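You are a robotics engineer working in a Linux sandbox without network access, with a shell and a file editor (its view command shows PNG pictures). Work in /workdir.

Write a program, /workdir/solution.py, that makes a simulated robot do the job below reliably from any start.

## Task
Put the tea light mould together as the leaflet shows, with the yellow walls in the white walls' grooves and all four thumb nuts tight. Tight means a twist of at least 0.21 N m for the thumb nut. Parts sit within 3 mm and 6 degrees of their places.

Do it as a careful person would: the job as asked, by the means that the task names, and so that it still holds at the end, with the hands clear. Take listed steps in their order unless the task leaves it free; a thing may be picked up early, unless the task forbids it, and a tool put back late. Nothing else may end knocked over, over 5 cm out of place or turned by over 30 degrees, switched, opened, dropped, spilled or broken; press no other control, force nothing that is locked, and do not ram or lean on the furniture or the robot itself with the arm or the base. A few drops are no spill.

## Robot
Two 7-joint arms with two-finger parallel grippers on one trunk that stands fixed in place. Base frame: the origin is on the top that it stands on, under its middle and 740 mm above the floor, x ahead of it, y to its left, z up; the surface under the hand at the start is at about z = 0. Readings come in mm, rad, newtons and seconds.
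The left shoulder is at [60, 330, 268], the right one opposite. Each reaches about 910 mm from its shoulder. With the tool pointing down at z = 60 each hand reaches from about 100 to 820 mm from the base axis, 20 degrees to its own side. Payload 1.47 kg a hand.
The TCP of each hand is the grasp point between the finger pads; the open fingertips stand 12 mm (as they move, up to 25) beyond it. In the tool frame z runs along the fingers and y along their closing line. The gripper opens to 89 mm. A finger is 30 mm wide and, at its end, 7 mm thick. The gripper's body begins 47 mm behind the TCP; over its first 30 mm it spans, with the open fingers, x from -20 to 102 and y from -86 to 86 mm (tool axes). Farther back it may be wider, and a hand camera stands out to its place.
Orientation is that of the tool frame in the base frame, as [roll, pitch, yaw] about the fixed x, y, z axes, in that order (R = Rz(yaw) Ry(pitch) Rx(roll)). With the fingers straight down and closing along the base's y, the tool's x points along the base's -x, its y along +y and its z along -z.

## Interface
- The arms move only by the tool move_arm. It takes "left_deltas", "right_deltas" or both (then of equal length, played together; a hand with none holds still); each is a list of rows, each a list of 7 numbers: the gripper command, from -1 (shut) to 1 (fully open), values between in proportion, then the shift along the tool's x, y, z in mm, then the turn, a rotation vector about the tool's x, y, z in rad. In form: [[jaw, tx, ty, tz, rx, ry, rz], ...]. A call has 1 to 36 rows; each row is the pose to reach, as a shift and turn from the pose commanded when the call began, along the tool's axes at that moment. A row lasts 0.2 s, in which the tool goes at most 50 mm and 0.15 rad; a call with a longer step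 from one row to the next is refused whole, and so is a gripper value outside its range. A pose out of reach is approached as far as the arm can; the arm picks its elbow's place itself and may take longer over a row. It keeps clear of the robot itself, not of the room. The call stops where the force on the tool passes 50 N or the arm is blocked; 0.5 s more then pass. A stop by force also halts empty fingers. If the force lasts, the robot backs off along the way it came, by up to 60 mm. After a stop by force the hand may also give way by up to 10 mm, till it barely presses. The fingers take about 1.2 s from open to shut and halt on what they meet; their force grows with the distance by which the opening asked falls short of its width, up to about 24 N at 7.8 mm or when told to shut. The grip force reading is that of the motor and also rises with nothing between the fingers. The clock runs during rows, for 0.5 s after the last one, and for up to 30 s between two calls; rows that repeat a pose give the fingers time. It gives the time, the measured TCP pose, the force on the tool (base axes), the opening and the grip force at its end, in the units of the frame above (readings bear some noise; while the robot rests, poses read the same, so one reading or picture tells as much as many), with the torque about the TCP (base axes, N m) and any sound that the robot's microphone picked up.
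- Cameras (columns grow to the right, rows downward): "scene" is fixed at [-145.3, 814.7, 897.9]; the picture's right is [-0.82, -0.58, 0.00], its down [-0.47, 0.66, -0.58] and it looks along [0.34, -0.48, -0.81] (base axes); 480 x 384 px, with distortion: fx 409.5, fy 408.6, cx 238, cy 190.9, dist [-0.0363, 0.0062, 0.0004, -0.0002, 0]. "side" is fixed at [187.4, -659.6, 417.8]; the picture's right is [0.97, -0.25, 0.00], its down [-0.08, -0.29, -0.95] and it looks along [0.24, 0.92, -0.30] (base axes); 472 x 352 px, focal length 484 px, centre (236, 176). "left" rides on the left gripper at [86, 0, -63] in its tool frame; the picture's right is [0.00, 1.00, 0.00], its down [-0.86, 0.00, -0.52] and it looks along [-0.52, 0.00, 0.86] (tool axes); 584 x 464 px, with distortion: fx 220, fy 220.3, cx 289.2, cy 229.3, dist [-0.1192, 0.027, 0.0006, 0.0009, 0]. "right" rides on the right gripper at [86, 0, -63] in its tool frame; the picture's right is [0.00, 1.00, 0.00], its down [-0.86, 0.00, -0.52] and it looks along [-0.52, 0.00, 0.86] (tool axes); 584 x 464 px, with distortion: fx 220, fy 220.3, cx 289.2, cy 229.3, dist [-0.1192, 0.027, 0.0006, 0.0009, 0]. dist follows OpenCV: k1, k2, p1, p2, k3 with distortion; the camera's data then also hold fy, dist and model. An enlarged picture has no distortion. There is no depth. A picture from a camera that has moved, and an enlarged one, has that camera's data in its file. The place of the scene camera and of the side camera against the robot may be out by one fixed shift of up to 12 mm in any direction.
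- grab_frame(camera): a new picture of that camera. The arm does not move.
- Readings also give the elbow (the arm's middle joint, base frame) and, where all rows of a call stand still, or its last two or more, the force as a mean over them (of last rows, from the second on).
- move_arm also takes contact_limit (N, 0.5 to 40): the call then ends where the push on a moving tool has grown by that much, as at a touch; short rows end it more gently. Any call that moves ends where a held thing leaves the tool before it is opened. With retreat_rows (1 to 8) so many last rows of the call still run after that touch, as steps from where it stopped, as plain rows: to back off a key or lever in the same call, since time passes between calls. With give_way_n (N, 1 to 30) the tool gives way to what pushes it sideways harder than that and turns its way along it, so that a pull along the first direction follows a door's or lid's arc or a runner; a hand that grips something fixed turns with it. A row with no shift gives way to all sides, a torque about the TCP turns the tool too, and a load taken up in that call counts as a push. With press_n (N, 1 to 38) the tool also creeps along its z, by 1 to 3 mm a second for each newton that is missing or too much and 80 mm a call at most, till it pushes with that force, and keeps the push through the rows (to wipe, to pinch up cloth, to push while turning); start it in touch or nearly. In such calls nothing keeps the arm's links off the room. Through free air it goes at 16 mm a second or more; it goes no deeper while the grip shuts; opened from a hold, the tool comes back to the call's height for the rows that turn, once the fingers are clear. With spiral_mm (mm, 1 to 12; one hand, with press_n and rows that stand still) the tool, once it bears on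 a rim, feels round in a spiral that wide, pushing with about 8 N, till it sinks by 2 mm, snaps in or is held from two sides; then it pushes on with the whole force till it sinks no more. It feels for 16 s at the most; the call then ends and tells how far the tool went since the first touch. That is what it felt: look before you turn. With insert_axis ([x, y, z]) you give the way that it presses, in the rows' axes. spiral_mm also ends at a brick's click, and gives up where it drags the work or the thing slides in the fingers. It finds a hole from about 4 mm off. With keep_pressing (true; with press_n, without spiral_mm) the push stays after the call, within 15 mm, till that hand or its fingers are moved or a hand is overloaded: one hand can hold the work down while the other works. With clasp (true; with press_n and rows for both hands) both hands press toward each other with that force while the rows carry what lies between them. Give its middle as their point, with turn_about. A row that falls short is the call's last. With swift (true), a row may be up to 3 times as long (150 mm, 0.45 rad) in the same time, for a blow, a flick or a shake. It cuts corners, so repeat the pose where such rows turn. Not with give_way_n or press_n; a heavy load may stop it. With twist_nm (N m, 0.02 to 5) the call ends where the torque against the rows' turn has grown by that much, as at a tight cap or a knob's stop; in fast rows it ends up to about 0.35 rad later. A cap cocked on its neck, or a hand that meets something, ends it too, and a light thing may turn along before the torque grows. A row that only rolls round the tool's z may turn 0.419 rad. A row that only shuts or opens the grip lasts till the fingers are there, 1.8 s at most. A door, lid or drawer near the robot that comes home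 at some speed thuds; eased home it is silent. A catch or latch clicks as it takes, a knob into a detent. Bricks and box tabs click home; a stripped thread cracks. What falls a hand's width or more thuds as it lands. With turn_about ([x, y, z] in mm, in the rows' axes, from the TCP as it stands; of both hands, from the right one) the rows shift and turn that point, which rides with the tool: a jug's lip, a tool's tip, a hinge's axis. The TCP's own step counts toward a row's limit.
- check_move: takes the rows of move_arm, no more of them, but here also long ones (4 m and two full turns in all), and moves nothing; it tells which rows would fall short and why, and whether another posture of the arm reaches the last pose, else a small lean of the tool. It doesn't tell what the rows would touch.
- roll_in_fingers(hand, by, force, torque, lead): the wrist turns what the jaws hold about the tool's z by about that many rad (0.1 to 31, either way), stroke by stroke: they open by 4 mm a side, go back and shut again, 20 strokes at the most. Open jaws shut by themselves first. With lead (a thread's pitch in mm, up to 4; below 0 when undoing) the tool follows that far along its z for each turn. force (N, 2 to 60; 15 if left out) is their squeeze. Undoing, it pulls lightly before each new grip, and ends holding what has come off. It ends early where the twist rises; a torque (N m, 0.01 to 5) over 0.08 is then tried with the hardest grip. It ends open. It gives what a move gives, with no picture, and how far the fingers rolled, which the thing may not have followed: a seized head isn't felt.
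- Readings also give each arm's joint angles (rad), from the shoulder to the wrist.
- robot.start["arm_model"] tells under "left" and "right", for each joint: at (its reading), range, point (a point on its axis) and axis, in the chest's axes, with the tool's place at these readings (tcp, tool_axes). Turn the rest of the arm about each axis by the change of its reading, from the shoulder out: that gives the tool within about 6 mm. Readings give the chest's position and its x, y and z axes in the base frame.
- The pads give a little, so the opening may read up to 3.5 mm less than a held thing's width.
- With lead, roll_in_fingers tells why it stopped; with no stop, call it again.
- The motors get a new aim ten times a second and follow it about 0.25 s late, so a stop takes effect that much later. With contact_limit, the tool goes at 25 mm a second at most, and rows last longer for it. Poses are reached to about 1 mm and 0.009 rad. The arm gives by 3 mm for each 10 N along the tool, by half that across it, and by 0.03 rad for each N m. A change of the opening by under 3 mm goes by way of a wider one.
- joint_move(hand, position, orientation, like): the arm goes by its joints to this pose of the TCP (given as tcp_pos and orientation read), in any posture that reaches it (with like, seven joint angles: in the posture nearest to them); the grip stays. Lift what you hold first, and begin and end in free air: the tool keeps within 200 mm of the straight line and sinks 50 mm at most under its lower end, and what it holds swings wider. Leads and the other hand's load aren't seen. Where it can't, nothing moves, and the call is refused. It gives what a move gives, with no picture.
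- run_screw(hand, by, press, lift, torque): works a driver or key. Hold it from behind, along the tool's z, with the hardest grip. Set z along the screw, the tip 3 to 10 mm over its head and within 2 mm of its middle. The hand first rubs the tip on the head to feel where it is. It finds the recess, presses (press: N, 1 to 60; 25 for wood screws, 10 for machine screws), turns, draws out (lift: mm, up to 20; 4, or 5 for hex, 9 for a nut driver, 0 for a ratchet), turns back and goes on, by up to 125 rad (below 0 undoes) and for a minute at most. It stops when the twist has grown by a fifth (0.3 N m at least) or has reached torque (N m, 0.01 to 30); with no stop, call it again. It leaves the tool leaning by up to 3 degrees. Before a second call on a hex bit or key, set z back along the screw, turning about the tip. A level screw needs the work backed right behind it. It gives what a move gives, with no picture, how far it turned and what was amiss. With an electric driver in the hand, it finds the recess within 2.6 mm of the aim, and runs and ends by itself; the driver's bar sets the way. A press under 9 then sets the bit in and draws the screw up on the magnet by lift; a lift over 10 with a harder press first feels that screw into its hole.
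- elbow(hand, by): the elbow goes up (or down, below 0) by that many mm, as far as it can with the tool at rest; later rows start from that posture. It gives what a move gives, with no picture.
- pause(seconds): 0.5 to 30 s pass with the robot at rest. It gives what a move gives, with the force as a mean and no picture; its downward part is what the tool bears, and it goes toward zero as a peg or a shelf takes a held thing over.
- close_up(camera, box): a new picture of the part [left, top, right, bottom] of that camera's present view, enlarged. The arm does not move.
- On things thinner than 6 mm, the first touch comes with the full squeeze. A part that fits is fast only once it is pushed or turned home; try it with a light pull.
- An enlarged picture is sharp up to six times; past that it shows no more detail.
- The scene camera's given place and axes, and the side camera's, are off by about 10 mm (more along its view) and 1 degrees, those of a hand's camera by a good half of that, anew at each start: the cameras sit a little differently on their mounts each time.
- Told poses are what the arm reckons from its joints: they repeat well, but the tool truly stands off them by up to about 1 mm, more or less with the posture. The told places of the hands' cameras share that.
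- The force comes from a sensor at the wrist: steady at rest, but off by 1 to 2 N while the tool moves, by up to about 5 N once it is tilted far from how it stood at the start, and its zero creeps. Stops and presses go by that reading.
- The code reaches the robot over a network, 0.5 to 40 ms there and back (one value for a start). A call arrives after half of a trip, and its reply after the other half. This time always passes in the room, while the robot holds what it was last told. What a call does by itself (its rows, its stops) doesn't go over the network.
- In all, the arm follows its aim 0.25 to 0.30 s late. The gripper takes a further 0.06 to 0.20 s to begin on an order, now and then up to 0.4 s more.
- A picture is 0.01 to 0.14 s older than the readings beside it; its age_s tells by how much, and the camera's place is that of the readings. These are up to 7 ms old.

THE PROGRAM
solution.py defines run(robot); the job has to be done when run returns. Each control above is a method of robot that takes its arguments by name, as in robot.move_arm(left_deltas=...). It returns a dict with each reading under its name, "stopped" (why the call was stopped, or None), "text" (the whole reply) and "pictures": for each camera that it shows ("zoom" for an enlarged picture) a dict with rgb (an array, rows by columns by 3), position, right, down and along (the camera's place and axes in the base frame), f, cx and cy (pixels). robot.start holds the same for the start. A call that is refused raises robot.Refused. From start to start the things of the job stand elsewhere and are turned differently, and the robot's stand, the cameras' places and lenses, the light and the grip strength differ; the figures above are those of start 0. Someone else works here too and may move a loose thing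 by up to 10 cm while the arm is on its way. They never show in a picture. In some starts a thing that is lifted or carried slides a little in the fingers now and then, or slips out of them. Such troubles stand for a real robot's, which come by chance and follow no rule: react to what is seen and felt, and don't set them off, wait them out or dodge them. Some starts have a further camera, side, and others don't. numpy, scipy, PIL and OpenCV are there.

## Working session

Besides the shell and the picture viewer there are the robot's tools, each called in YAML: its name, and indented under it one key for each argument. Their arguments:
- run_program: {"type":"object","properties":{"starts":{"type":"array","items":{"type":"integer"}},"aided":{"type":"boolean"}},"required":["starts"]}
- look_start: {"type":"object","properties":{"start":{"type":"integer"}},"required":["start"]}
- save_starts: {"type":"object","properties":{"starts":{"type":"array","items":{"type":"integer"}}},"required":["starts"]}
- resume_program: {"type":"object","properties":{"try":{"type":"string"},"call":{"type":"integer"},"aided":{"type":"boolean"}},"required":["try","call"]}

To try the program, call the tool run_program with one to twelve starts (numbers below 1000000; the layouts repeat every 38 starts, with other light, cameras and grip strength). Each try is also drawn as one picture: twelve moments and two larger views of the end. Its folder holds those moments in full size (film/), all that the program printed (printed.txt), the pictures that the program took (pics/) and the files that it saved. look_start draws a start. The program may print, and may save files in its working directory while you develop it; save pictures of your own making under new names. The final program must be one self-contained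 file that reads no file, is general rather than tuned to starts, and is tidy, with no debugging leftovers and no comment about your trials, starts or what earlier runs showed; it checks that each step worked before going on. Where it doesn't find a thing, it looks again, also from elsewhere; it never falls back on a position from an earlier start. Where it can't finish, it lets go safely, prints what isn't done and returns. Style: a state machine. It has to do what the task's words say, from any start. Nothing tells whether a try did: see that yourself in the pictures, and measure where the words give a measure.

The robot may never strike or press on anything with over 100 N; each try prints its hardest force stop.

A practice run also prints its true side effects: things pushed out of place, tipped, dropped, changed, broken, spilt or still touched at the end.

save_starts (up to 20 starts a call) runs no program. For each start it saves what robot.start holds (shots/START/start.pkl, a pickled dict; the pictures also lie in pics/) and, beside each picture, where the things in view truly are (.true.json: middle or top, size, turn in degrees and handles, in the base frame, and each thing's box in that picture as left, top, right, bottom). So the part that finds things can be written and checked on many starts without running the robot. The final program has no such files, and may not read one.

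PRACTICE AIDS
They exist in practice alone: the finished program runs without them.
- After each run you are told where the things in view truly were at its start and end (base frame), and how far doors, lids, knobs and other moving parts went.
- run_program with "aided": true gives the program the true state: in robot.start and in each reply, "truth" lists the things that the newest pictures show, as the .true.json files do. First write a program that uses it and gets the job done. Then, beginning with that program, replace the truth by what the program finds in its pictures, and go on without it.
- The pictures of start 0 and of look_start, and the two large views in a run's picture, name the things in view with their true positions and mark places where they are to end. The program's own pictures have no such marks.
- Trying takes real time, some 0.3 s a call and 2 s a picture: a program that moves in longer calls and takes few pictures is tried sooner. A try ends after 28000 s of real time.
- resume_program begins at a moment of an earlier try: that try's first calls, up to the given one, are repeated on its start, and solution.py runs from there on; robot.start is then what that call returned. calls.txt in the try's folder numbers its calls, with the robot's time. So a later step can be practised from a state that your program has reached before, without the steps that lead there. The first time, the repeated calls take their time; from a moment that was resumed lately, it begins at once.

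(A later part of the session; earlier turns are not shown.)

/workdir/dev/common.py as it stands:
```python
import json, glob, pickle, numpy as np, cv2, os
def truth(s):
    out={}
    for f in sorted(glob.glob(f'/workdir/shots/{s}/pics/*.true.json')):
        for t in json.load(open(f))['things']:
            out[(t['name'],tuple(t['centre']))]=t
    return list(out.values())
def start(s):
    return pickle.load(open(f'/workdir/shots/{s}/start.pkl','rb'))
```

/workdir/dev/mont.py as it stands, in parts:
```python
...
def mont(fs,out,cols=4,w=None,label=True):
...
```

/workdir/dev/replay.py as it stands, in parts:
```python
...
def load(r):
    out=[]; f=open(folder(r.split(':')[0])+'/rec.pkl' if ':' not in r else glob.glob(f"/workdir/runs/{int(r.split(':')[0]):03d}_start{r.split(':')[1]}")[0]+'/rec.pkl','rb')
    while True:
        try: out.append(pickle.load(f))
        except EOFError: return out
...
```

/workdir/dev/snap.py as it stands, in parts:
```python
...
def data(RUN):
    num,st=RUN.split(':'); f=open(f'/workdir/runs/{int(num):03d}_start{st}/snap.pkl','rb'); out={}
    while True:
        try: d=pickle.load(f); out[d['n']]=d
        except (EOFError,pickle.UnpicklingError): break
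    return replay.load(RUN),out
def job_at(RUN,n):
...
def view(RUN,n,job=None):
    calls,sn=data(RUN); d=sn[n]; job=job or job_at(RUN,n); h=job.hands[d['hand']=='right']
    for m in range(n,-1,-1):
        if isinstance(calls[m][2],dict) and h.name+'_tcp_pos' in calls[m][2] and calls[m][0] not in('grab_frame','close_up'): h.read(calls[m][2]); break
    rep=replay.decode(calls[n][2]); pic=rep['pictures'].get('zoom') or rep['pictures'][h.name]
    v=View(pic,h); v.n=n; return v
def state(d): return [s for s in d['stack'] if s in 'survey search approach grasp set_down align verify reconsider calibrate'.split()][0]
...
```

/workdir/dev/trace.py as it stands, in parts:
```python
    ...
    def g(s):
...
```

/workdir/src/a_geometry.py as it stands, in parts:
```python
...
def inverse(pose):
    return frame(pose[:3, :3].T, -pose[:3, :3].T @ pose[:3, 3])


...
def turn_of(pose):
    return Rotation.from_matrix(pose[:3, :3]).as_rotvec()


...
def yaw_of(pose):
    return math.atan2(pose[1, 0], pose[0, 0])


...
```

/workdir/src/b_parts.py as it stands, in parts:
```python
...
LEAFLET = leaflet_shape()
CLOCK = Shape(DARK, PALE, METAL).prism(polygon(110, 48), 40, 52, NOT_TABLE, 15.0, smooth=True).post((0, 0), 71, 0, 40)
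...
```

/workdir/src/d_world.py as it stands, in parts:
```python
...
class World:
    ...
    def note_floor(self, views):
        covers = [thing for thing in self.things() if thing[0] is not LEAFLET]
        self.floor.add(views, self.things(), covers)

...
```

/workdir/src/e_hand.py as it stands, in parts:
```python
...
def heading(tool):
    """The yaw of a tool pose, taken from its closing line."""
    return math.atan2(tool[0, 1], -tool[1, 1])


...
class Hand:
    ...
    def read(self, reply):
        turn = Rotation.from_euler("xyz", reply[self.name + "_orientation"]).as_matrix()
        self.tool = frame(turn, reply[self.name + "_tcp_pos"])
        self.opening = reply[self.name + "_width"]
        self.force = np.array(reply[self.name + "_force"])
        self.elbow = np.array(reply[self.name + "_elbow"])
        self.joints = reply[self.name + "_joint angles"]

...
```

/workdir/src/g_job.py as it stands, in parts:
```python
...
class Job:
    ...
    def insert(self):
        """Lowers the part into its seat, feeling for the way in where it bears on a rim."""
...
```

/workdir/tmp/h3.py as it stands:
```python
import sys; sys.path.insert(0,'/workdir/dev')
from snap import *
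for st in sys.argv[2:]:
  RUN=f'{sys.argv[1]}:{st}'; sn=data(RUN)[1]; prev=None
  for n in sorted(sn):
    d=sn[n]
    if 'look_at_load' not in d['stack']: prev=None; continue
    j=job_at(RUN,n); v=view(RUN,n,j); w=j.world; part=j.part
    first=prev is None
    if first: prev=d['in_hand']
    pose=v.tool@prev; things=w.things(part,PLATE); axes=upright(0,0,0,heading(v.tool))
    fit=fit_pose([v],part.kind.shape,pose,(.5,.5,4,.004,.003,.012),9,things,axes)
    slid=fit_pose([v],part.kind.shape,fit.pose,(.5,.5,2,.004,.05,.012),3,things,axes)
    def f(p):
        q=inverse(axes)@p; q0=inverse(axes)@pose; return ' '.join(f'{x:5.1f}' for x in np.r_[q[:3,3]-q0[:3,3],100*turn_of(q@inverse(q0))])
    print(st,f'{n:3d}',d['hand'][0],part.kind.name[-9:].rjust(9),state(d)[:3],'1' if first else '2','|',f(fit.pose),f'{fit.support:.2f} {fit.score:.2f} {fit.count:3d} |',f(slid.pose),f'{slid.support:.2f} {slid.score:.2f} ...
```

```bash
cd /workdir && python3 dev/replay.py 16:73 578 592 | cut -c1-330; python3 - <<'E'
import sys; sys.path.insert(0,'dev')
import replay
c=replay.load('16:73')
for n in (583,584): print(n,c[n][0],c[n][2]['text'][:900] if isinstance(c[n][2],dict) else c[n][2])
print(c[582][2]['left_joint angles'], c[0][2]['arm_model']['left']['range'])
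E
for s in 74 69 50 44; do echo == $s; python3 dev/tr.py 16:$s | grep -n -B3 -A4 EXC | cut -c1-230; done
```

```text
578 move_ l 1  t1296 [353.0, 175.9, 132.8] w 27.6 F [-1.3, -0.1, -0.6] T [0.03, -0.18, 0.0] 
579 move_ l 3  t1297 [352.7, 176.3, 111.5] w 27.6 F [-0.2, -0.2, -0.3] T [0.05, -0.04, 0.01] 
580 pause l  {'seconds': 0.5} t1298 [352.4, 176.4, 111.3] w 27.6 F [-0.4, -0.5, -0.5] T [0.1, -0.07, 0.0] 
581 close_up
582 move_ l 1  t1299 [352.2, 176.5, 108.7] w 27.6 F [-0.2, 0.1, -0.6] T [0.0, -0.04, 0.01] 
583 move_ l 10 {'contact_limit': 6} t1301 [352.7, 176.2, 102.3] w 27.6 F [-0.4, -0.1, -0.1] T [0.08, -0.08, 0.03] stopped in row 6 (left hand): the force on the tool changed by as much as was asked; the commanded pose now lies on the row's line, as far along as the tool got
584 roll_ l  {'by': 31, 'torque': 0.3, 'lead': 1.0} t1357 [352.8, 176.5, 101.0] w 27.6 F [-0.1, 3.7, 0.1] T [-0.07, 0.01, -0.01] the arm has no room for the strokes
585 pause l  {'seconds': 0.5} t1358 [352.7, 176.5, 101.0] w 27.6 F [-0.1, 3.6, 0.2] T [0.0, -0.01, 0.01] 
586 move_ l 1  t1359 [352.7, 174.6, 101.0] w 43.7 F [0.2, 0.1, -0.2] T [0.0, 0.01, 0.0] 
587 move_ l 9  t1360 [352.6, 174.6, 101.1] w 43.7 F [0.0, 0.0, -0.5] T [0.0, -0.01, -0.01] 
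588 move_ l 1  t1361 [353.1, 176.1, 101.4] w 27.6 F [0.9, 3.4, 0.2] T [0.09, -0.05, -0.02] 
590 move_ l 32  t1364 [360.2, 162.0, 296.9] w 7.1 F [0.3, 0.1, -0.5] T [0.01, 0.03, -0.01] stopped in row 10 (left hand): the held thing left the tool; the commanded pose is now the measured one
591 move_ l 2  t1365 [360.5, 162.2, 296.1] w 7.1 F [-0.3, 0.0, -0.1] T [0.01, -0.06, -0.01] 
592 move_ r 2  t1366 [190.6, -619.6, 379.5] w 43.7 F [-0.1, 0.4, 0.5] T [-0.06, -0.03, 0.03] 
583 move_arm t: 1301.1
left_tcp_pos: [352.7, 176.2, 102.3]
left_orientation: [-3.14, -0.009, -0.537]
left_force: [-0.4, -0.1, -0.1]
left_torque: [0.08, -0.08, 0.03]
left_width: 27.6
left_gripper_force: 28.1
left_joint angles: [1.44, 0.407, -1.168, 2.206, -2.625, -0.829, 2.545]
left_elbow: [125.1, 201.9, 529.0]
right_tcp_pos: [190.5, -619.7, 379.5]
right_orientation: [3.14, 0.002, -1.098]
right_force: [0.0, 0.5, 0.2]
right_torque: [-0.08, -0.02, 0.03]
right_width: 43.7
right_gripper_force: 0.0
right_joint angles: [-0.206, -0.696, -0.595, 2.07, -0.372, 1.672, 0.374]
right_elbow: [-97.1, -327.0, 521.1]
left joints allow a turn about the tool's z of: [5.934, -1.222]
chest position: [-0.1, -0.1, 268.1]
chest axes: [[1.0, 0.0, 0.0], [0.0, 1.0, 0.0], [0.0, 0.0, 1.0]]
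stopped in row 6 (left hand): the force on the tool changed by as much as was asked; the commanded pose now lies on the row's line, as far alo
584 roll_in_fingers t: 1356.9
left_tcp_pos: [352.8, 176.5, 101.0]
left_orientation: [-3.136, -0.011, -0.326]
left_force: [-0.1, 3.7, 0.1]
left_torque: [-0.07, 0.01, -0.01]
left_width: 27.6
left_gripper_force: 27.8
left_joint angles: [0.689, 0.215, -0.227, 2.173, -3.081, -0.75, -3.046]
left_elbow: [154.0, 268.1, 542.9]
right_tcp_pos: [190.5, -619.7, 379.5]
right_orientation: [3.14, 0.002, -1.098]
right_force: [-0.2, 0.6, 0.4]
right_torque: [-0.09, -0.05, 0.03]
right_width: 43.7
right_gripper_force: 0.0
right_joint angles: [-0.206, -0.696, -0.595, 2.07, -0.372, 1.672, 0.374]
right_elbow: [-97.1, -327.0, 521.1]
chest position: [-0.1, -0.1, 268.1]
chest axes: [[1.0, 0.0, 0.0], [0.0, 1.0, 0.0], [0.0, 0.0, 1.0]]
fingers rolled: 7.906
strokes: 9
stopped: the arm has no room for the strokes
[1.391, 0.346, -1.084, 2.192, -2.719, -0.82, 2.641] [[-3.05433, 3.05433], [-2.02458, 2.05949], [-3.05433, 3.05433], [-0.05236, 3.15905], [-3.05433, 3.05433], [-1.65806, 3.10669], [-3.05433, 3.05433]]
== 74
19-n277 t388 cpu0.0 insert -> tighten h 7.1
20-n284 t537 cpu6.6 choose right N(545,-261,8) -> 0 [371.  49.  96.] cost 1.5 lean 0.00 open 43
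21-n307 t573 cpu0.0 insert -> tighten h 6.7
22:n308 t575 cpu0.0 tighten -> EXC Setback('the nut did not come tight: the grip shut on nothing')
23-n312 t601 cpu6.0 search -> choose C#1(247,7,30) C#0(315,9,30) L#1(279,46,41) L#0(282,-30,41) S#0(358,10,41) S#1(204,5,41) B#1(189,5,65) B#0(373,11,65) N#2T(374,-27,76) N(361,108,8) missing [0, 0, 0, 0, 0] scenery 3 rest 1
24-n331 t628 cpu8.7 choose right N(361,108,8) -> 0 [371.  49.  97.] cost 1.3 lean -0.00 open 43
25-n353 t667 cpu0.0 insert -> tighten h 5.9
26-n360 t819 cpu3.7 choose right N(570,-186,8) -> 1 [189. -33.  96.] cost 1.7 lean 0.00 open 43
27:n362 t819 cpu0.5 approach -> EXC Setback('no clear way')
28-n372 t837 cpu5.3 search -> choose N#0T(371,48,76) missing [0, 0, 0, 0, 0] scenery 3 rest 1
29-n391 t862 cpu3.9 choose right N(569,-186,8) -> 1 [189. -33.  96.] cost 1.9 lean 0.00 open 43
30-n414 t899 cpu0.0 insert -> tighten h 4.7
31-n422 t1068 cpu1.3 choose right N(287,-292,8) -> 3 [187.  41.  97.] cost 2.2 lean 0.00 open 43
== 69
10-n133 t182 cpu0.4 choose left S(424,153,20) -> 0 [271. 108.  66.] cost 3.0 lean 0.00 open 28
11-n153 t202 cpu0.0 insert -> release h 0.2
12-n157 t210 cpu0.2 choose left S(81,211,20) -> 1 [279. -46.  70.] cost 15.0 lean -0.50 open 28
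13:n159 t210 cpu0.6 approach -> EXC Setback('no clear way')
14-n169 t221 cpu1.1 search -> choose C#1(272,-3,29) C#0(271,65,30) L#1(234,30,40) L#0(310,32,40) S#0(270,108,40) missing [0, 0, 0, 0, 0] scenery 3 rest 1
15-n186 t239 cpu0.1 choose left S(81,211,20) -> 1 [279. -46.  70.] cost 18.9 lean -0.50 open 28
16-n207 t263 cpu0.0 insert -> release h 0.5
17-n211 t271 cpu0.8 choose left B(321,-274,16) -> 1 [273. -60.  86.] cost 6.3 lean 0.00 open 52
== 50
8-n110 t146 cpu0.2 choose left L(136,683,20) -> 1 [198. 429.  70.] cost 6.0 lean 0.50 open 36
9-n131 t169 cpu0.0 insert -> release h 0.0
10-n135 t177 cpu0.3 choose left S(333,722,20) -> 0 [231. 503.  66.] cost 3.0 lean 0.00 open 28
11:n155 t198 cpu0.0 insert -> EXC Setback('the S stopped 42.2 mm over its seat') h 42.2
12-n157 t201 cpu0.5 reconsider -> carry left S(230,502,233) -> 0 [232. 503.  66.] cost 3.0 lean 0.00 open 28
13:n175 t219 cpu0.0 insert -> EXC Setback('the S stopped 3.2 mm over its seat') h 3.2
14-n179 t231 cpu0.3 reconsider -> carry left S(231,500,232) -> 0 [233. 503.  66.] cost 3.0 lean 0.00 open 28
15:n196 t246 cpu0.0 insert -> EXC Setback('the S stopped 3.1 mm over its seat') h 3.1
16-n200 t256 cpu0.6 reconsider -> carry left S(230,501,232) -> None [299. 140.  47.] cost 3.0 lean 0.00 open 28
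17-n217 t279 cpu1.3 search -> choose C#0(234,460,30) C#1(239,392,30) L#0(275,429,40) L#1(199,423,40) S(300,140,20) missing [0, 0, 0, 0, 0] scenery 3 rest 1
18-n234 t300 cpu0.4 choose left S(300,140,20) -> 1 [242. 349.  69.] cost 6.4 lean -0.25 open 28
19-n254 t320 cpu0.0 insert -> release h 0.4
--
30-n387 t766 cpu2.4 choose left N(410,303,8) -> 0 [193. 514.  97.] cost 1.6 lean 0.00 open 43
31-n407 t788 cpu0.0 insert -> tighten h 6.2
32-n414 t937 cpu0.6 choose left N(398,-30,8) -> 3 [205. 331.  96.] cost 16.0 lean 0.00 open 43
33:n434 t959 cpu0.0 insert -> EXC Setback('the N stopped 33.2 mm over its seat') h 33.2
34:n436 t961 cpu1.0 reconsider -> EXC Setback('no place for the N') left N(205,331,240) -> 3 [205. 331.  96.] cost 16.0 lean 0.00 open 43
35:n460 t976 cpu1.3 reconsider -> EXC Setback('no place for the N') left N(205,331,240) -> 3 [205. 331.  96.] cost 16.0 lean 0.00 open 43
36-n481 t994 cpu0.6 reconsider -> carry left N(206,332,239) -> None [281. 180.  28.] cost 16.0 lean 0.00 open 43
37-n499 t1010 cpu1.2 search -> choose S#1(242,349,40) S#0(232,502,40) B#1(243,334,64) B#0(231,517,64) N#0T(193,515,75) N#2T(269,520,75) N#1T(281,336,75) N(280,180,7) missing [0, 0, 0, 0, 0] scenery 3 rest 1
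38-n516 t1031 cpu0.5 choose left N(280,180,7) -> 3 [205. 331.  96.] cost 23.5 lean 0.00 open 43
39-n536 t1050 cpu0.0 insert -> release h 5.5
== 44
12-n160 t218 cpu0.2 choose left S(283,496,20) -> 1 [147. 144.  66.] cost 6.0 lean 0.00 open 28
13-n180 t240 cpu0.0 insert -> release h 1.4
14-n185 t249 cpu0.9 choose left B(232,-185,16) -> 0 [316. 139.  86.] cost 4.0 lean 0.00 open 52
15:n198 t264 cpu0.3 align -> EXC Setback('the plate is not where it was')
16-n201 t267 cpu0.5 reconsider -> carry left B(315,139,238) -> 0 [315. 138.  86.] cost 4.0 lean 0.00 open 52
17-n218 t282 cpu0.0 insert -> release h -0.7
18-n222 t289 cpu0.3 choose left B(198,-252,16) -> 1 [132. 145.  89.] cost 14.5 lean -0.25 open 52
19-n242 t310 cpu0.0 insert -> release h 0.5
```

```bash
cd /workdir && python3 dev/replay.py 16:74 296 311 | cut -c1-250; python3 - <<'E'
import sys,glob; sys.path.insert(0,'dev')
import replay, numpy as np
for f in sorted(glob.glob('runs/01[46]_start*')):
    r,s=f[5:].split('_start'); c=replay.load(f'{r}:{s}')
    out=[]
    for h in('left','right'):
        J=np.array([[i]+x[2][h+'_joint angles'] for i,x in enumerate(c) if isinstance(x[2],dict) and h+'_joint angles' in x[2]])
        bad=J[(np.abs(J[:,5])>1.7)|(J[:,6]<0.1)]
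        out.append(f"{h[0]} J5 {J[:,5].min():.1f}..{J[:,5].max():.1f} J6 {J[:,6].min():.1f}..{J[:,6].max():.1f} J3 {J[:,3].min():.1f}..{J[:,3].max():.1f} bad {len(bad)}"+(f" n{bad[0,0]:.0f}-{bad[-1,0]:.0f}" if len(bad) else ''))
    print(r,s,' | '.join(out))
E
```

```text
296 grab_frame
297 move_ r 1  t563 [543.6, -261.3, 28.7] w 27.7 F [0.1, -0.2, -0.4] T [0.06, 0.01, -0.01] 
298 move_ r 7  t565 [543.7, -261.3, 134.1] w 27.7 F [-0.3, -0.5, -0.6] T [0.1, -0.03, -0.02] 
300 move_ r 11  t568 [372.8, 50.2, 133.5] w 27.7 F [0.1, -0.5, -0.5] T [0.09, 0.01, 0.0] 
301 pause r  {'seconds': 0.5} t569 [373.0, 50.1, 133.8] w 27.7 F [0.2, -0.5, -0.5] T [0.1, 0.02, 0.0] 
302 close_up
303 move_ r 1  t570 [370.3, 49.4, 133.6] w 27.7 F [0.2, -0.1, -0.7] T [0.03, 0.04, 0.0] 
304 move_ r 3  t571 [370.2, 48.1, 111.8] w 27.7 F [0.3, -0.4, -0.6] T [0.07, 0.04, 0.0] 
305 pause r  {'seconds': 0.5} t572 [370.2, 48.3, 112.3] w 27.7 F [0.2, -0.3, -0.6] T [0.07, 0.03, 0.0] 
306 close_up
307 move_ r 1  t573 [370.5, 48.3, 108.8] w 27.7 F [0.1, -0.2, -0.5] T [0.04, 0.01, 0.0] 
308 move_ r 10 {'contact_limit': 6} t575 [371.1, 48.8, 102.7] w 27.7 F [3.3, 1.6, -3.2] T [0.1, -0.03, 0.0] stopped in row 6 (right hand): the force on the tool changed by as much as was asked; the commanded pose now lies on the row's line, as far al
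309 roll_ r  {'by': 31, 'torque': 0.3, 'lead': 1.0} t596 [367.0, 52.3, 104.1] w 0.0 F [0.3, -0.3, -0.4] T [0.06, 0.04, 0.0] the grip shut on nothing
310 pause r  {'seconds': 0.5} t597 [367.0, 52.3, 104.1] w 0.0 F [0.1, -0.2, -0.3] T [0.05, 0.02, 0.0] 
311 move_ r 1  t599 [367.0, 52.3, 104.0] w 42.9 F [0.2, -0.2, -0.4] T [0.05, 0.03, 0.0] 
014 1 l J5 -0.8..0.5 J6 0.4..1.7 J3 -1.4..1.8 bad 0 | r J5 -0.2..-0.1 J6 1.3..1.6 J3 -0.4..-0.3 bad 0
014 15 l J5 -1.6..0.9 J6 0.1..2.4 J3 -1.0..2.5 bad 0 | r J5 -0.7..0.4 J6 0.5..1.9 J3 -1.3..0.9 bad 0
014 22 l J5 -1.0..1.0 J6 0.5..2.4 J3 -2.0..1.9 bad 0 | r J5 -0.6..0.8 J6 0.5..1.6 J3 -0.9..2.0 bad 0
014 31 l J5 -2.0..0.7 J6 0.5..1.6 J3 -0.9..1.8 bad 6 n79-85 | r J5 -0.1..0.0 J6 1.3..1.6 J3 -0.3..0.1 bad 0
014 5 l J5 -1.3..2.2 J6 0.4..2.7 J3 -3.0..1.7 bad 4 n889-924 | r J5 -0.2..-0.0 J6 1.4..1.6 J3 -0.4..0.1 bad 0
014 8 l J5 -1.0..1.1 J6 0.4..1.9 J3 -2.8..1.7 bad 0 | r J5 -0.6..0.2 J6 1.0..1.8 J3 -0.7..0.2 bad 0
016 39 l J5 -0.7..0.5 J6 0.4..1.6 J3 -1.0..1.1 bad 0 | r J5 -0.5..1.0 J6 0.3..1.7 J3 -0.7..1.1 bad 0
016 44 l J5 -1.2..0.8 J6 0.4..2.0 J3 -1.2..2.6 bad 0 | r J5 -0.5..0.1 J6 0.4..1.8 J3 -0.7..0.6 bad 0
016 47 l J5 -0.3..1.0 J6 0.5..1.7 J3 -0.4..2.5 bad 0 | r J5 -0.4..-0.3 J6 1.4..1.7 J3 -0.8..-0.6 bad 0
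016 50 l J5 -1.1..1.1 J6 0.4..2.1 J3 -1.3..1.2 bad 0 | r J5 -0.2..-0.0 J6 1.3..1.7 J3 -0.4..0.1 bad 0
016 53 l J5 -0.5..0.8 J6 0.5..1.6 J3 -0.5..1.7 bad 0 | r J5 -0.9..0.9 J6 0.5..2.0 J3 -2.3..0.8 bad 0
016 55 l J5 -1.2..0.8 J6 0.5..1.6 J3 -1.5..1.7 bad 0 | r J5 -0.2..-0.0 J6 1.5..1.6 J3 -0.3..0.1 bad 0
016 60 l J5 -1.3..1.0 J6 0.9..2.6 J3 -1.3..1.5 bad 0 | r J5 -0.4..-0.3 J6 1.4..1.7 J3 -0.8..-0.6 bad 0
016 63 l J5 -1.1..0.9 J6 0.4..1.7 J3 -0.8..2.8 bad 0 | r J5 -1.1..0.9 J6 0.4..2.2 J3 -2.2..0.4 bad 0
016 69 l J5 -1.1..0.9 J6 0.4..2.1 J3 -2.1..2.0 bad 0 | r J5 -0.8..0.9 J6 0.4..2.1 J3 -0.7..0.6 bad 0
016 70 l J5 -0.9..-0.1 J6 1.3..2.0 J3 -0.8..0.5 bad 0 | r J5 -0.4..-0.3 J6 1.2..1.7 J3 -0.9..-0.6 bad 0
016 73 l J5 -3.1..0.5 J6 -1.7..1.8 J3 -2.8..1.3 bad 216 n216-622 | r J5 -0.4..0.3 J6 0.4..1.7 J3 -0.6..0.7 bad 0
016 74 l J5 -1.2..1.1 J6 0.5..2.2 J3 -1.4..2.0 bad 0 | r J5 -0.9..0.7 J6 0.4..2.2 J3 -2.1..1.2 bad 0
```

```bash
cd /workdir && python3 tmp/h3.py 16 74 | grep nut; python3 dev/replay.py 16:74 270 430 | grep -E "contact_limit': 6|roll_|press" | cut -c1-200 | grep -v "w 4[0-9]"; python3 - <<'E'
import sys; sys.path.insert(0,'dev')
import replay
c=replay.load('16:74'); print(c[309][2]['text'][-420:]); print(c[308][2]['text'][-600:])
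E
cat runs/016_start74/printed.txt; python3 dev/snap.py 16:74 296,302,306 3 600
```

```text
74 272 l thumb nut ali 1 |  -0.1  -0.3   0.3  -0.0   0.0   0.0 1.00 0.83  40 |  -0.1  -0.3   0.3  -0.0   0.1   0.0 1.00 0.83  
74 276 l thumb nut ali 2 |  -0.0  -0.3   0.4  -0.0   0.0  -0.0 1.00 0.66  40 |  -0.1  -0.3   0.3  -0.0   0.2  -0.0 1.00 0.66  
74 302 r thumb nut ali 1 |   0.1   0.1   0.3  -0.0   0.0   0.0 0.95 0.78  40 |   0.1   0.1   0.3  -0.0   1.1   0.0 0.95 0.79  
74 306 r thumb nut ali 2 |   0.0   0.0   0.2  -0.0   0.0   0.0 1.00 0.78  40 |  -0.1   0.0   0.2  -0.0   1.3   0.0 1.00 0.78  
74 348 r thumb nut ali 1 |   0.1   0.0   0.2   0.0   0.1   0.0 1.00 0.81  40 |   0.1   0.0   0.2   0.0   1.3   0.0 1.00 0.82  
74 352 r thumb nut ali 2 |   0.1   0.0   0.1   0.0   0.0  -0.0 1.00 0.73  40 |  -0.0   0.0   0.2   0.0   1.6  -0.0 1.00 0.74  
74 409 r thumb nut ali 1 |   0.6  -0.1   1.1   0.0   0.1   0.0 1.00 0.85  40 |   0.8  -0.1   1.3   0.0   1.7   0.0 1.00 0.89  
74 413 r thumb nut ali 2 |   0.5  -0.2   1.0   0.0   0.1   0.0 1.00 0.85  40 |   0.7  -0.2   1.2   0.0   1.6   0.0 1.00 0.87  
74 437 r thumb nut ali 1 |   0.0  -0.0   0.4   0.0   0.0   0.0 1.00 0.90  40 |  -0.0  -0.0   0.4   0.0   0.8   0.0 1.00 0.91  
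74 441 r thumb nut ali 2 |  -0.1  -0.0   0.3   0.0   0.0   0.0 1.00 0.87  40 |  -0.2  -0.0   0.2   0.0   0.9   0.0 1.00 0.88  
278 move_ l 11 {'contact_limit': 6} t390 [374.2, -27.2, 102.8] w 27.1 F [2.7, -0.6, 0.1] T [0.06, -0.04, 0.0] stopped in row 6 (left hand): the force on the tool changed by as much as was asked; the c
308 move_ r 10 {'contact_limit': 6} t575 [371.1, 48.8, 102.7] w 27.7 F [3.3, 1.6, -3.2] T [0.1, -0.03, 0.0] stopped in row 6 (right hand): the force on the tool changed by as much as was asked; the co
309 roll_ r  {'by': 31, 'torque': 0.3, 'lead': 1.0} t596 [367.0, 52.3, 104.1] w 0.0 F [0.3, -0.3, -0.4] T [0.06, 0.04, 0.0] the grip shut on nothing
354 move_ r 11 {'contact_limit': 6} t669 [371.3, 49.4, 102.8] w 27.7 F [2.5, 0.0, -0.7] T [0.04, 0.01, 0.03] stopped in row 6 (right hand): the force on the tool changed by as much as was asked; the c
415 move_ r 11 {'contact_limit': 6} t901 [189.9, -31.8, 103.5] w 28.1 F [0.3, -0.4, 0.4] T [0.05, 0.05, 0.0] stopped in row 6 (right hand): the force on the tool changed by as much as was asked; the c
416 move_ r 4 {'press_n': 10, 'insert_axis': [-0.004999979166692708, -0.0015926330083668471, 0.9999862317694346], 'spiral_mm': 4} t911 [189.7, -35.4, 100.2] w 28.1 F [-0.1, 0.1, 0.6] T [0.01, 0.01, 0.
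419 roll_ r  {'by': 31, 'torque': 0.3, 'lead': 1.0} t1065 [189.7, -34.9, 92.6] w 38.9 F [-0.3, -0.5, -0.2] T [0.11, -0.04, 0.0] the twist at the wrist rose to the torque asked for
32]
right_force: [0.3, -0.3, -0.4]
right_mean force: [0.17, -0.27, -0.39]
right_torque: [0.06, 0.04, 0.0]
right_width: 0.0
right_gripper_force: 22.6
right_joint angles: [1.299, 0.251, -0.419, 2.135, 0.154, 0.777, 0.15]
right_elbow: [113.0, -221.0, 540.1]
chest position: [-0.1, 0.0, 267.9]
chest axes: [[1.0, 0.0, 0.0], [0.0, 1.0, 0.0], [0.0, 0.0, 1.0]]
fingers rolled: 3.316
strokes: 2
stopped: the grip shut on nothing
71.1, 48.8, 102.7]
right_orientation: [-3.14, -0.004, 0.812]
right_force: [3.3, 1.6, -3.2]
right_torque: [0.1, -0.03, 0.0]
right_width: 27.7
right_gripper_force: 27.8
right_joint angles: [1.382, 0.267, -0.515, 2.135, 0.188, 0.778, -0.065]
right_elbow: [108.1, -214.9, 538.9]
right joints allow a turn about the tool's z of: [3.665, -3.142]
chest position: [-0.1, 0.0, 267.9]
chest axes: [[1.0, 0.0, 0.0], [0.0, 1.0, 0.0], [0.0, 0.0, 1.0]]
stopped in row 6 (right hand): the force on the tool changed by as much as was asked; the commanded pose now lies on the row's line, as far along as the tool got
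Setback in tighten: the nut did not come tight: the grip shut on nothing
Setback in approach: no clear way
The mould is put together and all four nuts are tight.
```

View /workdir/tmp/a.png

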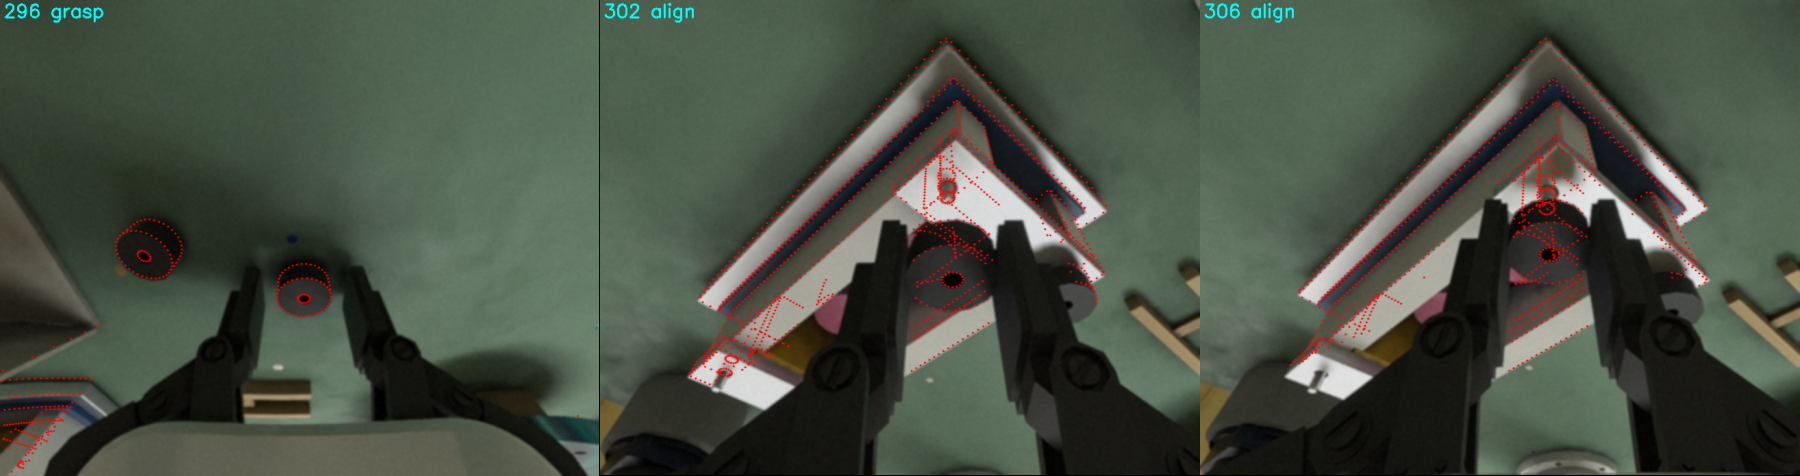

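```bash
cd /workdir && python3 - <<'E'
import sys,glob,re; sys.path.insert(0,'dev')
import replay, numpy as np
np.set_printoptions(precision=1,suppress=True)
for f in sorted(glob.glob('runs/016_start*')):
    r,s=f[5:].split('_start'); c=replay.load(f'{r}:{s}'); tr=open(f+'/trace.txt').read()
    for m in re.finditer(r'n(\d+) t\d+ cpu\S+ insert -> tighten h (\S+)',tr):
        n=int(m.group(1))+1; h='left' if 'left_deltas' in c[n][1] else 'right'
        k=n+1; seq=[]
        while c[k][0] in('move_arm','roll_in_fingers') and not (seq and c[seq[-1]][2]['stopped']): 
            if c[k][0]=='roll_in_fingers': seq.append(k)
            k+=1
        a=c[n][2]; sp=c[k if 0 else n+1]
        first=seq[0]; b=c[first-1][2]; e=c[seq[-1]][2]
        P=lambda x:np.array(x[h+'_tcp_pos'])
        print(s,h[0],'h',m.group(2),'F',np.array(a[h+'_force']),'spiral' if first-1>n else '      ',P(b)-P(a),'| roll',P(c[first][2])-P(b),P(e)-P(b),'rolled',round(sum(c[q][2]['fingers rolled'] for q in seq)/6.283,1),(e['stopped'] or '')[:12])
E
```

```text
39 l h 6.5 F [ 0.6 -0.4  0.1]        [0. 0. 0.] | roll [ 1.3 -0.6 -3.4] [ 1.  -1.5 -5.1] rolled 6.1 the twist at
39 r h 6.1 F [-1.1 -1.2 -0.1] spiral [ 0.6 -1.5 -1.8] | roll [-1.2 -0.3 -3.4] [-0.8  0.  -8.8] rolled 6.2 the twist at
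39 r h 5.7 F [0.1 0.6 0.2]        [0. 0. 0.] | roll [ 0.  -0.3 -2.8] [ 0.5 -0.9 -6.6] rolled 6.1 the twist at
39 l h 6.1 F [ 0.4 -1.2 -0.7]        [0. 0. 0.] | roll [-0.3 -0.5 -2.8] [-1.1  0.4 -6.9] rolled 6.0 the twist at
44 l h 4.6 F [-0.7  1.4  0.7] spiral [-0.3  0.4 -2.9] | roll [ 0.4 -0.5 -3.5] [-0.1  0.  -7.7] rolled 6.3 the twist at
44 l h 6.5 F [-0.6  0.6  0.5]        [0. 0. 0.] | roll [ 0.1  0.3 -3.6] [ 0.2  1.  -7.2] rolled 6.2 the twist at
44 l h 5.8 F [-1.   1.6  0.5] spiral [ 1.  -0.5 -2.7] | roll [-1.6  0.9 -3.2] [-1.4  0.9 -6.8] rolled 6.0 the twist at
50 l h 6.5 F [ 0.9 -2.3 -1.1]        [0. 0. 0.] | roll [ 0.8  0.3 -3.3] [ 0.4  0.  -6.6] rolled 6.1 the twist at
50 l h 6.9 F [ 0.2 -0.3  0. ] spiral [ 1.3  2.3 -3. ] | roll [-0.3 -0.2 -2.2] [-0.5 -0.6 -5.3] rolled 6.1 the twist at
50 l h 6.2 F [ 0.3 -0.3 -0.2]        [0. 0. 0.] | roll [-0.2  0.3 -1.5] [-0.1 -0.2 -5.2] rolled 6.0 the twist at
53 l h 5.6 F [-0.3  0.5  0.3]        [0. 0. 0.] | roll [-0.2  0.2 -3.1] [-1.4  0.7 -5.1] rolled 7.0 the twist at
53 l h 5.8 F [-0.2  1.2  0.1]        [0. 0. 0.] | roll [-0.4 -0.1 -2.2] [ 0.1 -0.5 -6.4] rolled 6.2 the twist at
53 r h 6.2 F [0.4 0.5 0.4]        [0. 0. 0.] | roll [ 0.  -0.5 -2.5] [ 0.4 -0.2 -6.5] rolled 6.0 the twist at
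55 l h 6.5 F [-0.2 -0.1  0.3]        [0. 0. 0.] | roll [ 0.  -0.1 -2.9] [ 0.3  0.  -6.4] rolled 6.1 the twist at
55 l h 6.1 F [-0.5 -2.4 -0.7]        [0. 0. 0.] | roll [ 0.1 -0.3 -2.5] [ 1.  -0.1 -6.9] rolled 6.1 the twist at
55 l h 7.0 F [-0.8 -0.5 -1. ]        [0. 0. 0.] | roll [ 0.8 -0.2 -4.3] [ 0.  -0.3 -9.6] rolled 6.1 the twist at
55 l h 6.2 F [-0.5  0.1 -0.2]        [0. 0. 0.] | roll [-0.7  0.1 -3.1] [-0.4  0.5 -6.1] rolled 6.0 the twist at
69 r h 6.4 F [ 0.1 -0.7 -0.2]        [0. 0. 0.] | roll [ 0.1 -0.3 -3.8] [ 0.3 -0.5 -7.1] rolled 6.1 the twist at
69 r h 7.0 F [-0.1  0.6  0. ]        [0. 0. 0.] | roll [ 0.2 -0.5 -2.2] [ 0.2 -1.1 -5. ] rolled 6.1 the twist at
69 l h 6.3 F [ 0.9 -1.2 -1.3]        [0. 0. 0.] | roll [-0.8  0.5 -0.9] [ 0.4  0.4 -2.4] rolled 6.0 the twist at
69 l h 5.9 F [ 2.4 -0.5  0. ]        [0. 0. 0.] | roll [ 0.1  0.2 -3.8] [-0.5  0.3 -5.4] rolled 6.0 the twist at
73 r h 5.1 F [ 0.  -0.5  0.7] spiral [-0.5 -2.6 -3.4] | roll [-0.7 -0.3 -4.5] [-1.  -0.5 -6.7] rolled 6.1 the twist at
73 l h 4.7 F [-0.5 -0.6  0.6]        [0. 0. 0.] | roll [-0.6  2.7 -2.2] [-1.3  2.6 -3.5] rolled 6.0 the twist at
73 l h 6.5 F [-0.4 -0.1 -0.1]        [0. 0. 0.] | roll [ 0.1  0.3 -1.3] [ 0.1  0.3 -1.3] rolled 1.3 the arm has 
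74 l h 7.1 F [ 2.7 -0.6  0.1]        [0. 0. 0.] | roll [-0.2  0.5 -0.2] [-0.1  0.3 -2.3] rolled 6.0 the twist at
74 r h 6.7 F [ 3.3  1.6 -3.2]        [0. 0. 0.] | roll [-4.1  3.5  1.4] [-4.1  3.5  1.4] rolled 0.5 the grip shu
74 r h 5.9 F [ 2.5  0.  -0.7]        [0. 0. 0.] | roll [-0.2 -0.7 -2.3] [-0.4 -0.9 -5.7] rolled 6.0 the twist at
74 r h 4.7 F [ 0.3 -0.4  0.4] spiral [-0.2 -3.6 -3.3] | roll [-0.3  1.2 -4.5] [ 0.   0.5 -7.6] rolled 6.0 the twist at
74 r h 5.9 F [-0.2 -0.3 -0.1]        [0. 0. 0.] | roll [-0.5 -0.3 -1.8] [-0.5 -0.1 -4.5] rolled 6.2 the twist at
```

```bash
cd /workdir && ls runs/016_start74 runs/016_start74/pics | head -24; python3 - <<'E'
import sys; sys.path.insert(0,'dev')
from snap import *
RUN='16:74'; c,sn=data(RUN); last=None
for n in sorted(sn):
    d=sn[n]
    if n>235 and d['plate'] is not None:
        p=np.r_[d['plate'][:3,3],100*yaw_of(d['plate'])]
        if last is None or np.abs(p-last[0]).max()>.25: print(prev,p)
        last=(p,)
    prev=(n,d['hand'][0],state(d),round(heading(d['tool']),1))
for h in(0,1):
    j=job_at(RUN,max(sn)); m=inverse(j.hands[h].told_mount)@j.hands[h].mount; print(m[:3,3],np.degrees(turn_of(m)))
E
```

```text
runs/016_start74:
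calls.txt
film
film.png
pics
printed.txt
rec.pkl
snap.pkl
solution.py
trace.txt

runs/016_start74/pics:
000_left.json
000_left.png
000_right.json
000_right.png
000_scene.json
000_scene.png
000_side.json
000_side.png
010_left.json
010_left.png
014_left.json
014_left.png
(231, 'r', 'verify', 1.6) [281.01   6.88   0.13   2.79]
(246, 'r', 'align', 1.6) [280.02   8.31   0.47   2.75]
(255, 'r', 'verify', 1.6) [279.93   8.45   0.37   2.78]
(272, 'l', 'align', -0.8) [279.69   8.53  -0.92   3.17]
(276, 'l', 'align', -0.8) [279.41   8.58  -0.88   3.2 ]
(284, 'l', 'verify', 2.6) [280.73   8.55  -0.46   3.1 ]
(302, 'r', 'align', 0.8) [278.72   7.87  -0.35   2.7 ]
(331, 'l', 'search', 1.4) [280.66   7.95   0.9    3.23]
(348, 'r', 'align', 1.1) [279.88   7.85  -0.04   2.69]
(352, 'r', 'align', 1.1) [279.48   8.13   0.43   2.71]
(360, 'r', 'verify', -1.5) [280.39   7.88   0.14   2.61]
(409, 'r', 'align', 1.1) [281.26   7.01   0.88   2.64]
(413, 'r', 'align', 1.1) [280.69   7.32   0.39   2.67]
(422, 'r', 'verify', -1.5) [280.72   5.88   0.38   3.47]
(437, 'r', 'align', 1.1) [280.52   6.01   0.08   3.6 ]
[2.46 1.36 2.06] [ 0.3  -0.55 -0.12]
[-4.13  2.45 -2.89] [0.16 0.15 0.16]
```

```bash
cd /workdir && cat > tmp/f1.py <<'E'
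import sys,glob; sys.path.insert(0,'/workdir/dev')
from snap import *
S.TABLE_AREA=((-80,-860),(860,900)); ims=[]
for f in sorted(glob.glob('runs/016_start*')):
    RUN='16:'+f.split('start')[1]; c,sn=data(RUN)
    ns=[n for n in sorted(sn) if state(sn[n])=='survey'][:4]; later=[n for n in sorted(sn) if state(sn[n])!='survey' and 'calibrate' not in sn[n]['stack']]
    j=job_at(RUN,later[0] if later else ns[-1]); w=j.world
    views=[view(RUN,n,j) for n in ns]; w.note_floor(views); m=w.floor.margins
    ys,xs=np.nonzero(m>0); X=xs*6-80; Y=ys*6-860
    ck=[p[:2,3].round() for s,p in w.scenery if s is CLOCK]; lf=[p[0,3].round() for s,p in w.scenery if s is LEAFLET]
    print(RUN,'far',X.max(),np.percentile(X,99.5),'left',Y.max(),'right',Y.min(),'near',X.min(),'clock',ck,'leaflets',lf)
    ims.append(np.dstack([(m>0)*120+w.floor.bare*120]*3).astype('u1').transpose(1,0,2)[::-1,::-1].copy())
mont(ims,'tmp/a.png',4,400)
E
python3 tmp/f1.py; python3 - <<'E'
import sys; sys.path.insert(0,'/workdir/dev')
from common import *
import numpy as np
for s in range(38):
    T=truth(s); g=lambda n:[t['centre'] for t in T if n in t['name']]
    P=np.array([t['centre'] for t in T if any(k in t['name'] for k in('core','wall','bar','nut','plate'))])
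    print(s,[round(c[0]) for c in g('leaflet')],[(round(c[0]),round(c[1])) for c in g('clock')],int(P[:,0].max()),int(P[:,1].max()),end=' | ' if s%3<2 else '\n')
E
```

```text
16:39 far 694 688.0 left 460 right -860 near -80 clock [array([ 286., -450.])] leaflets [np.float64(484.0), np.float64(484.0)]
16:44 far 694 688.0 left 508 right -860 near -80 clock [array([ 285., -401.])] leaflets [np.float64(473.0), np.float64(483.0)]
16:47 far 694 688.0 left 418 right -860 near -80 clock [array([ 285., -500.])] leaflets [np.float64(459.0), np.float64(484.0)]
16:50 far 694 688.0 left 808 right -746 near -80 clock [array([287., -99.])] leaflets [np.float64(453.0), np.float64(486.0)]
16:53 far 706 700.0 left 460 right -860 near -80 clock [array([ 336., -452.])] leaflets [np.float64(512.0), np.float64(536.0)]
16:55 far 694 688.0 left 508 right -860 near -80 clock [array([ 287., -400.])] leaflets [np.float64(487.0), np.float64(486.0)]
16:60 far 676 670.0 left 430 right -860 near -80 clock [] leaflets []
16:63 far 706 688.0 left 460 right -860 near -80 clock [array([ 336., -450.])] leaflets [np.float64(535.0), np.float64(535.0)]
16:69 far 694 688.0 left 418 right -860 near -80 clock [array([ 286., -500.])] leaflets [np.float64(485.0), np.float64(485.0)]
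16:70 far 436 424.0 left 418 right -440 near -80 clock [] leaflets []
16:73 far 694 682.0 left 430 right -860 near -80 clock [array([ 286., -502.])] leaflets [np.float64(483.0), np.float64(485.0)]
16:74 far 706 688.0 left 460 right -860 near -80 clock [array([ 336., -450.])] leaflets [np.float64(506.0), np.float64(535.0)]
0 [598] [(336, -250)] 597 624 | 1 [580] [(286, -450)] 466 425 | 2 [567] [] 434 358
3 [622] [] 545 477 | 4 [621] [(336, -250)] 475 603 | 5 [629] [(336, -250)] 545 599
6 [569] [] 424 497 | 7 [627] [(336, -450)] 474 374 | 8 [615] [] 481 475
9 [555] [] 521 349 | 10 [629] [] 478 431 | 11 [619] [] 454 413
12 [580] [(286, -100), (286, -100), (580, -355)] 409 721 | 13 [627] [] 470 409 | 14 [630] [] 549 410
15 [605] [(336, -450)] 529 391 | 16 [557] [] 405 364 | 17 [582] [] 420 464
18 [630] [] 457 379 | 19 [614] [(336, -450)] 538 388 | 20 [580] [(286, -500)] 413 242
21 [623] [] 473 438 | 22 [576] [(286, -500)] 535 336 | 23 [614] [(336, -450)] 500 316
24 [580] [] 524 460 | 25 [630] [] 509 398 | 26 [626] [(336, -450)] 577 374
27 [569] [] 478 532 | 28 [630] [] 523 406 | 29 [] [(336, -150)] 522 667
30 [630] [] 596 499 | 31 [580] [] 425 303 | 32 [595] [(336, -450)] 516 386
33 [580] [] 534 260 | 34 [633] [] 482 457 | 35 [577] [] 430 317
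36 [600] [] 569 398 | 37 [628] [(336, -450)] 559 423 | 
```

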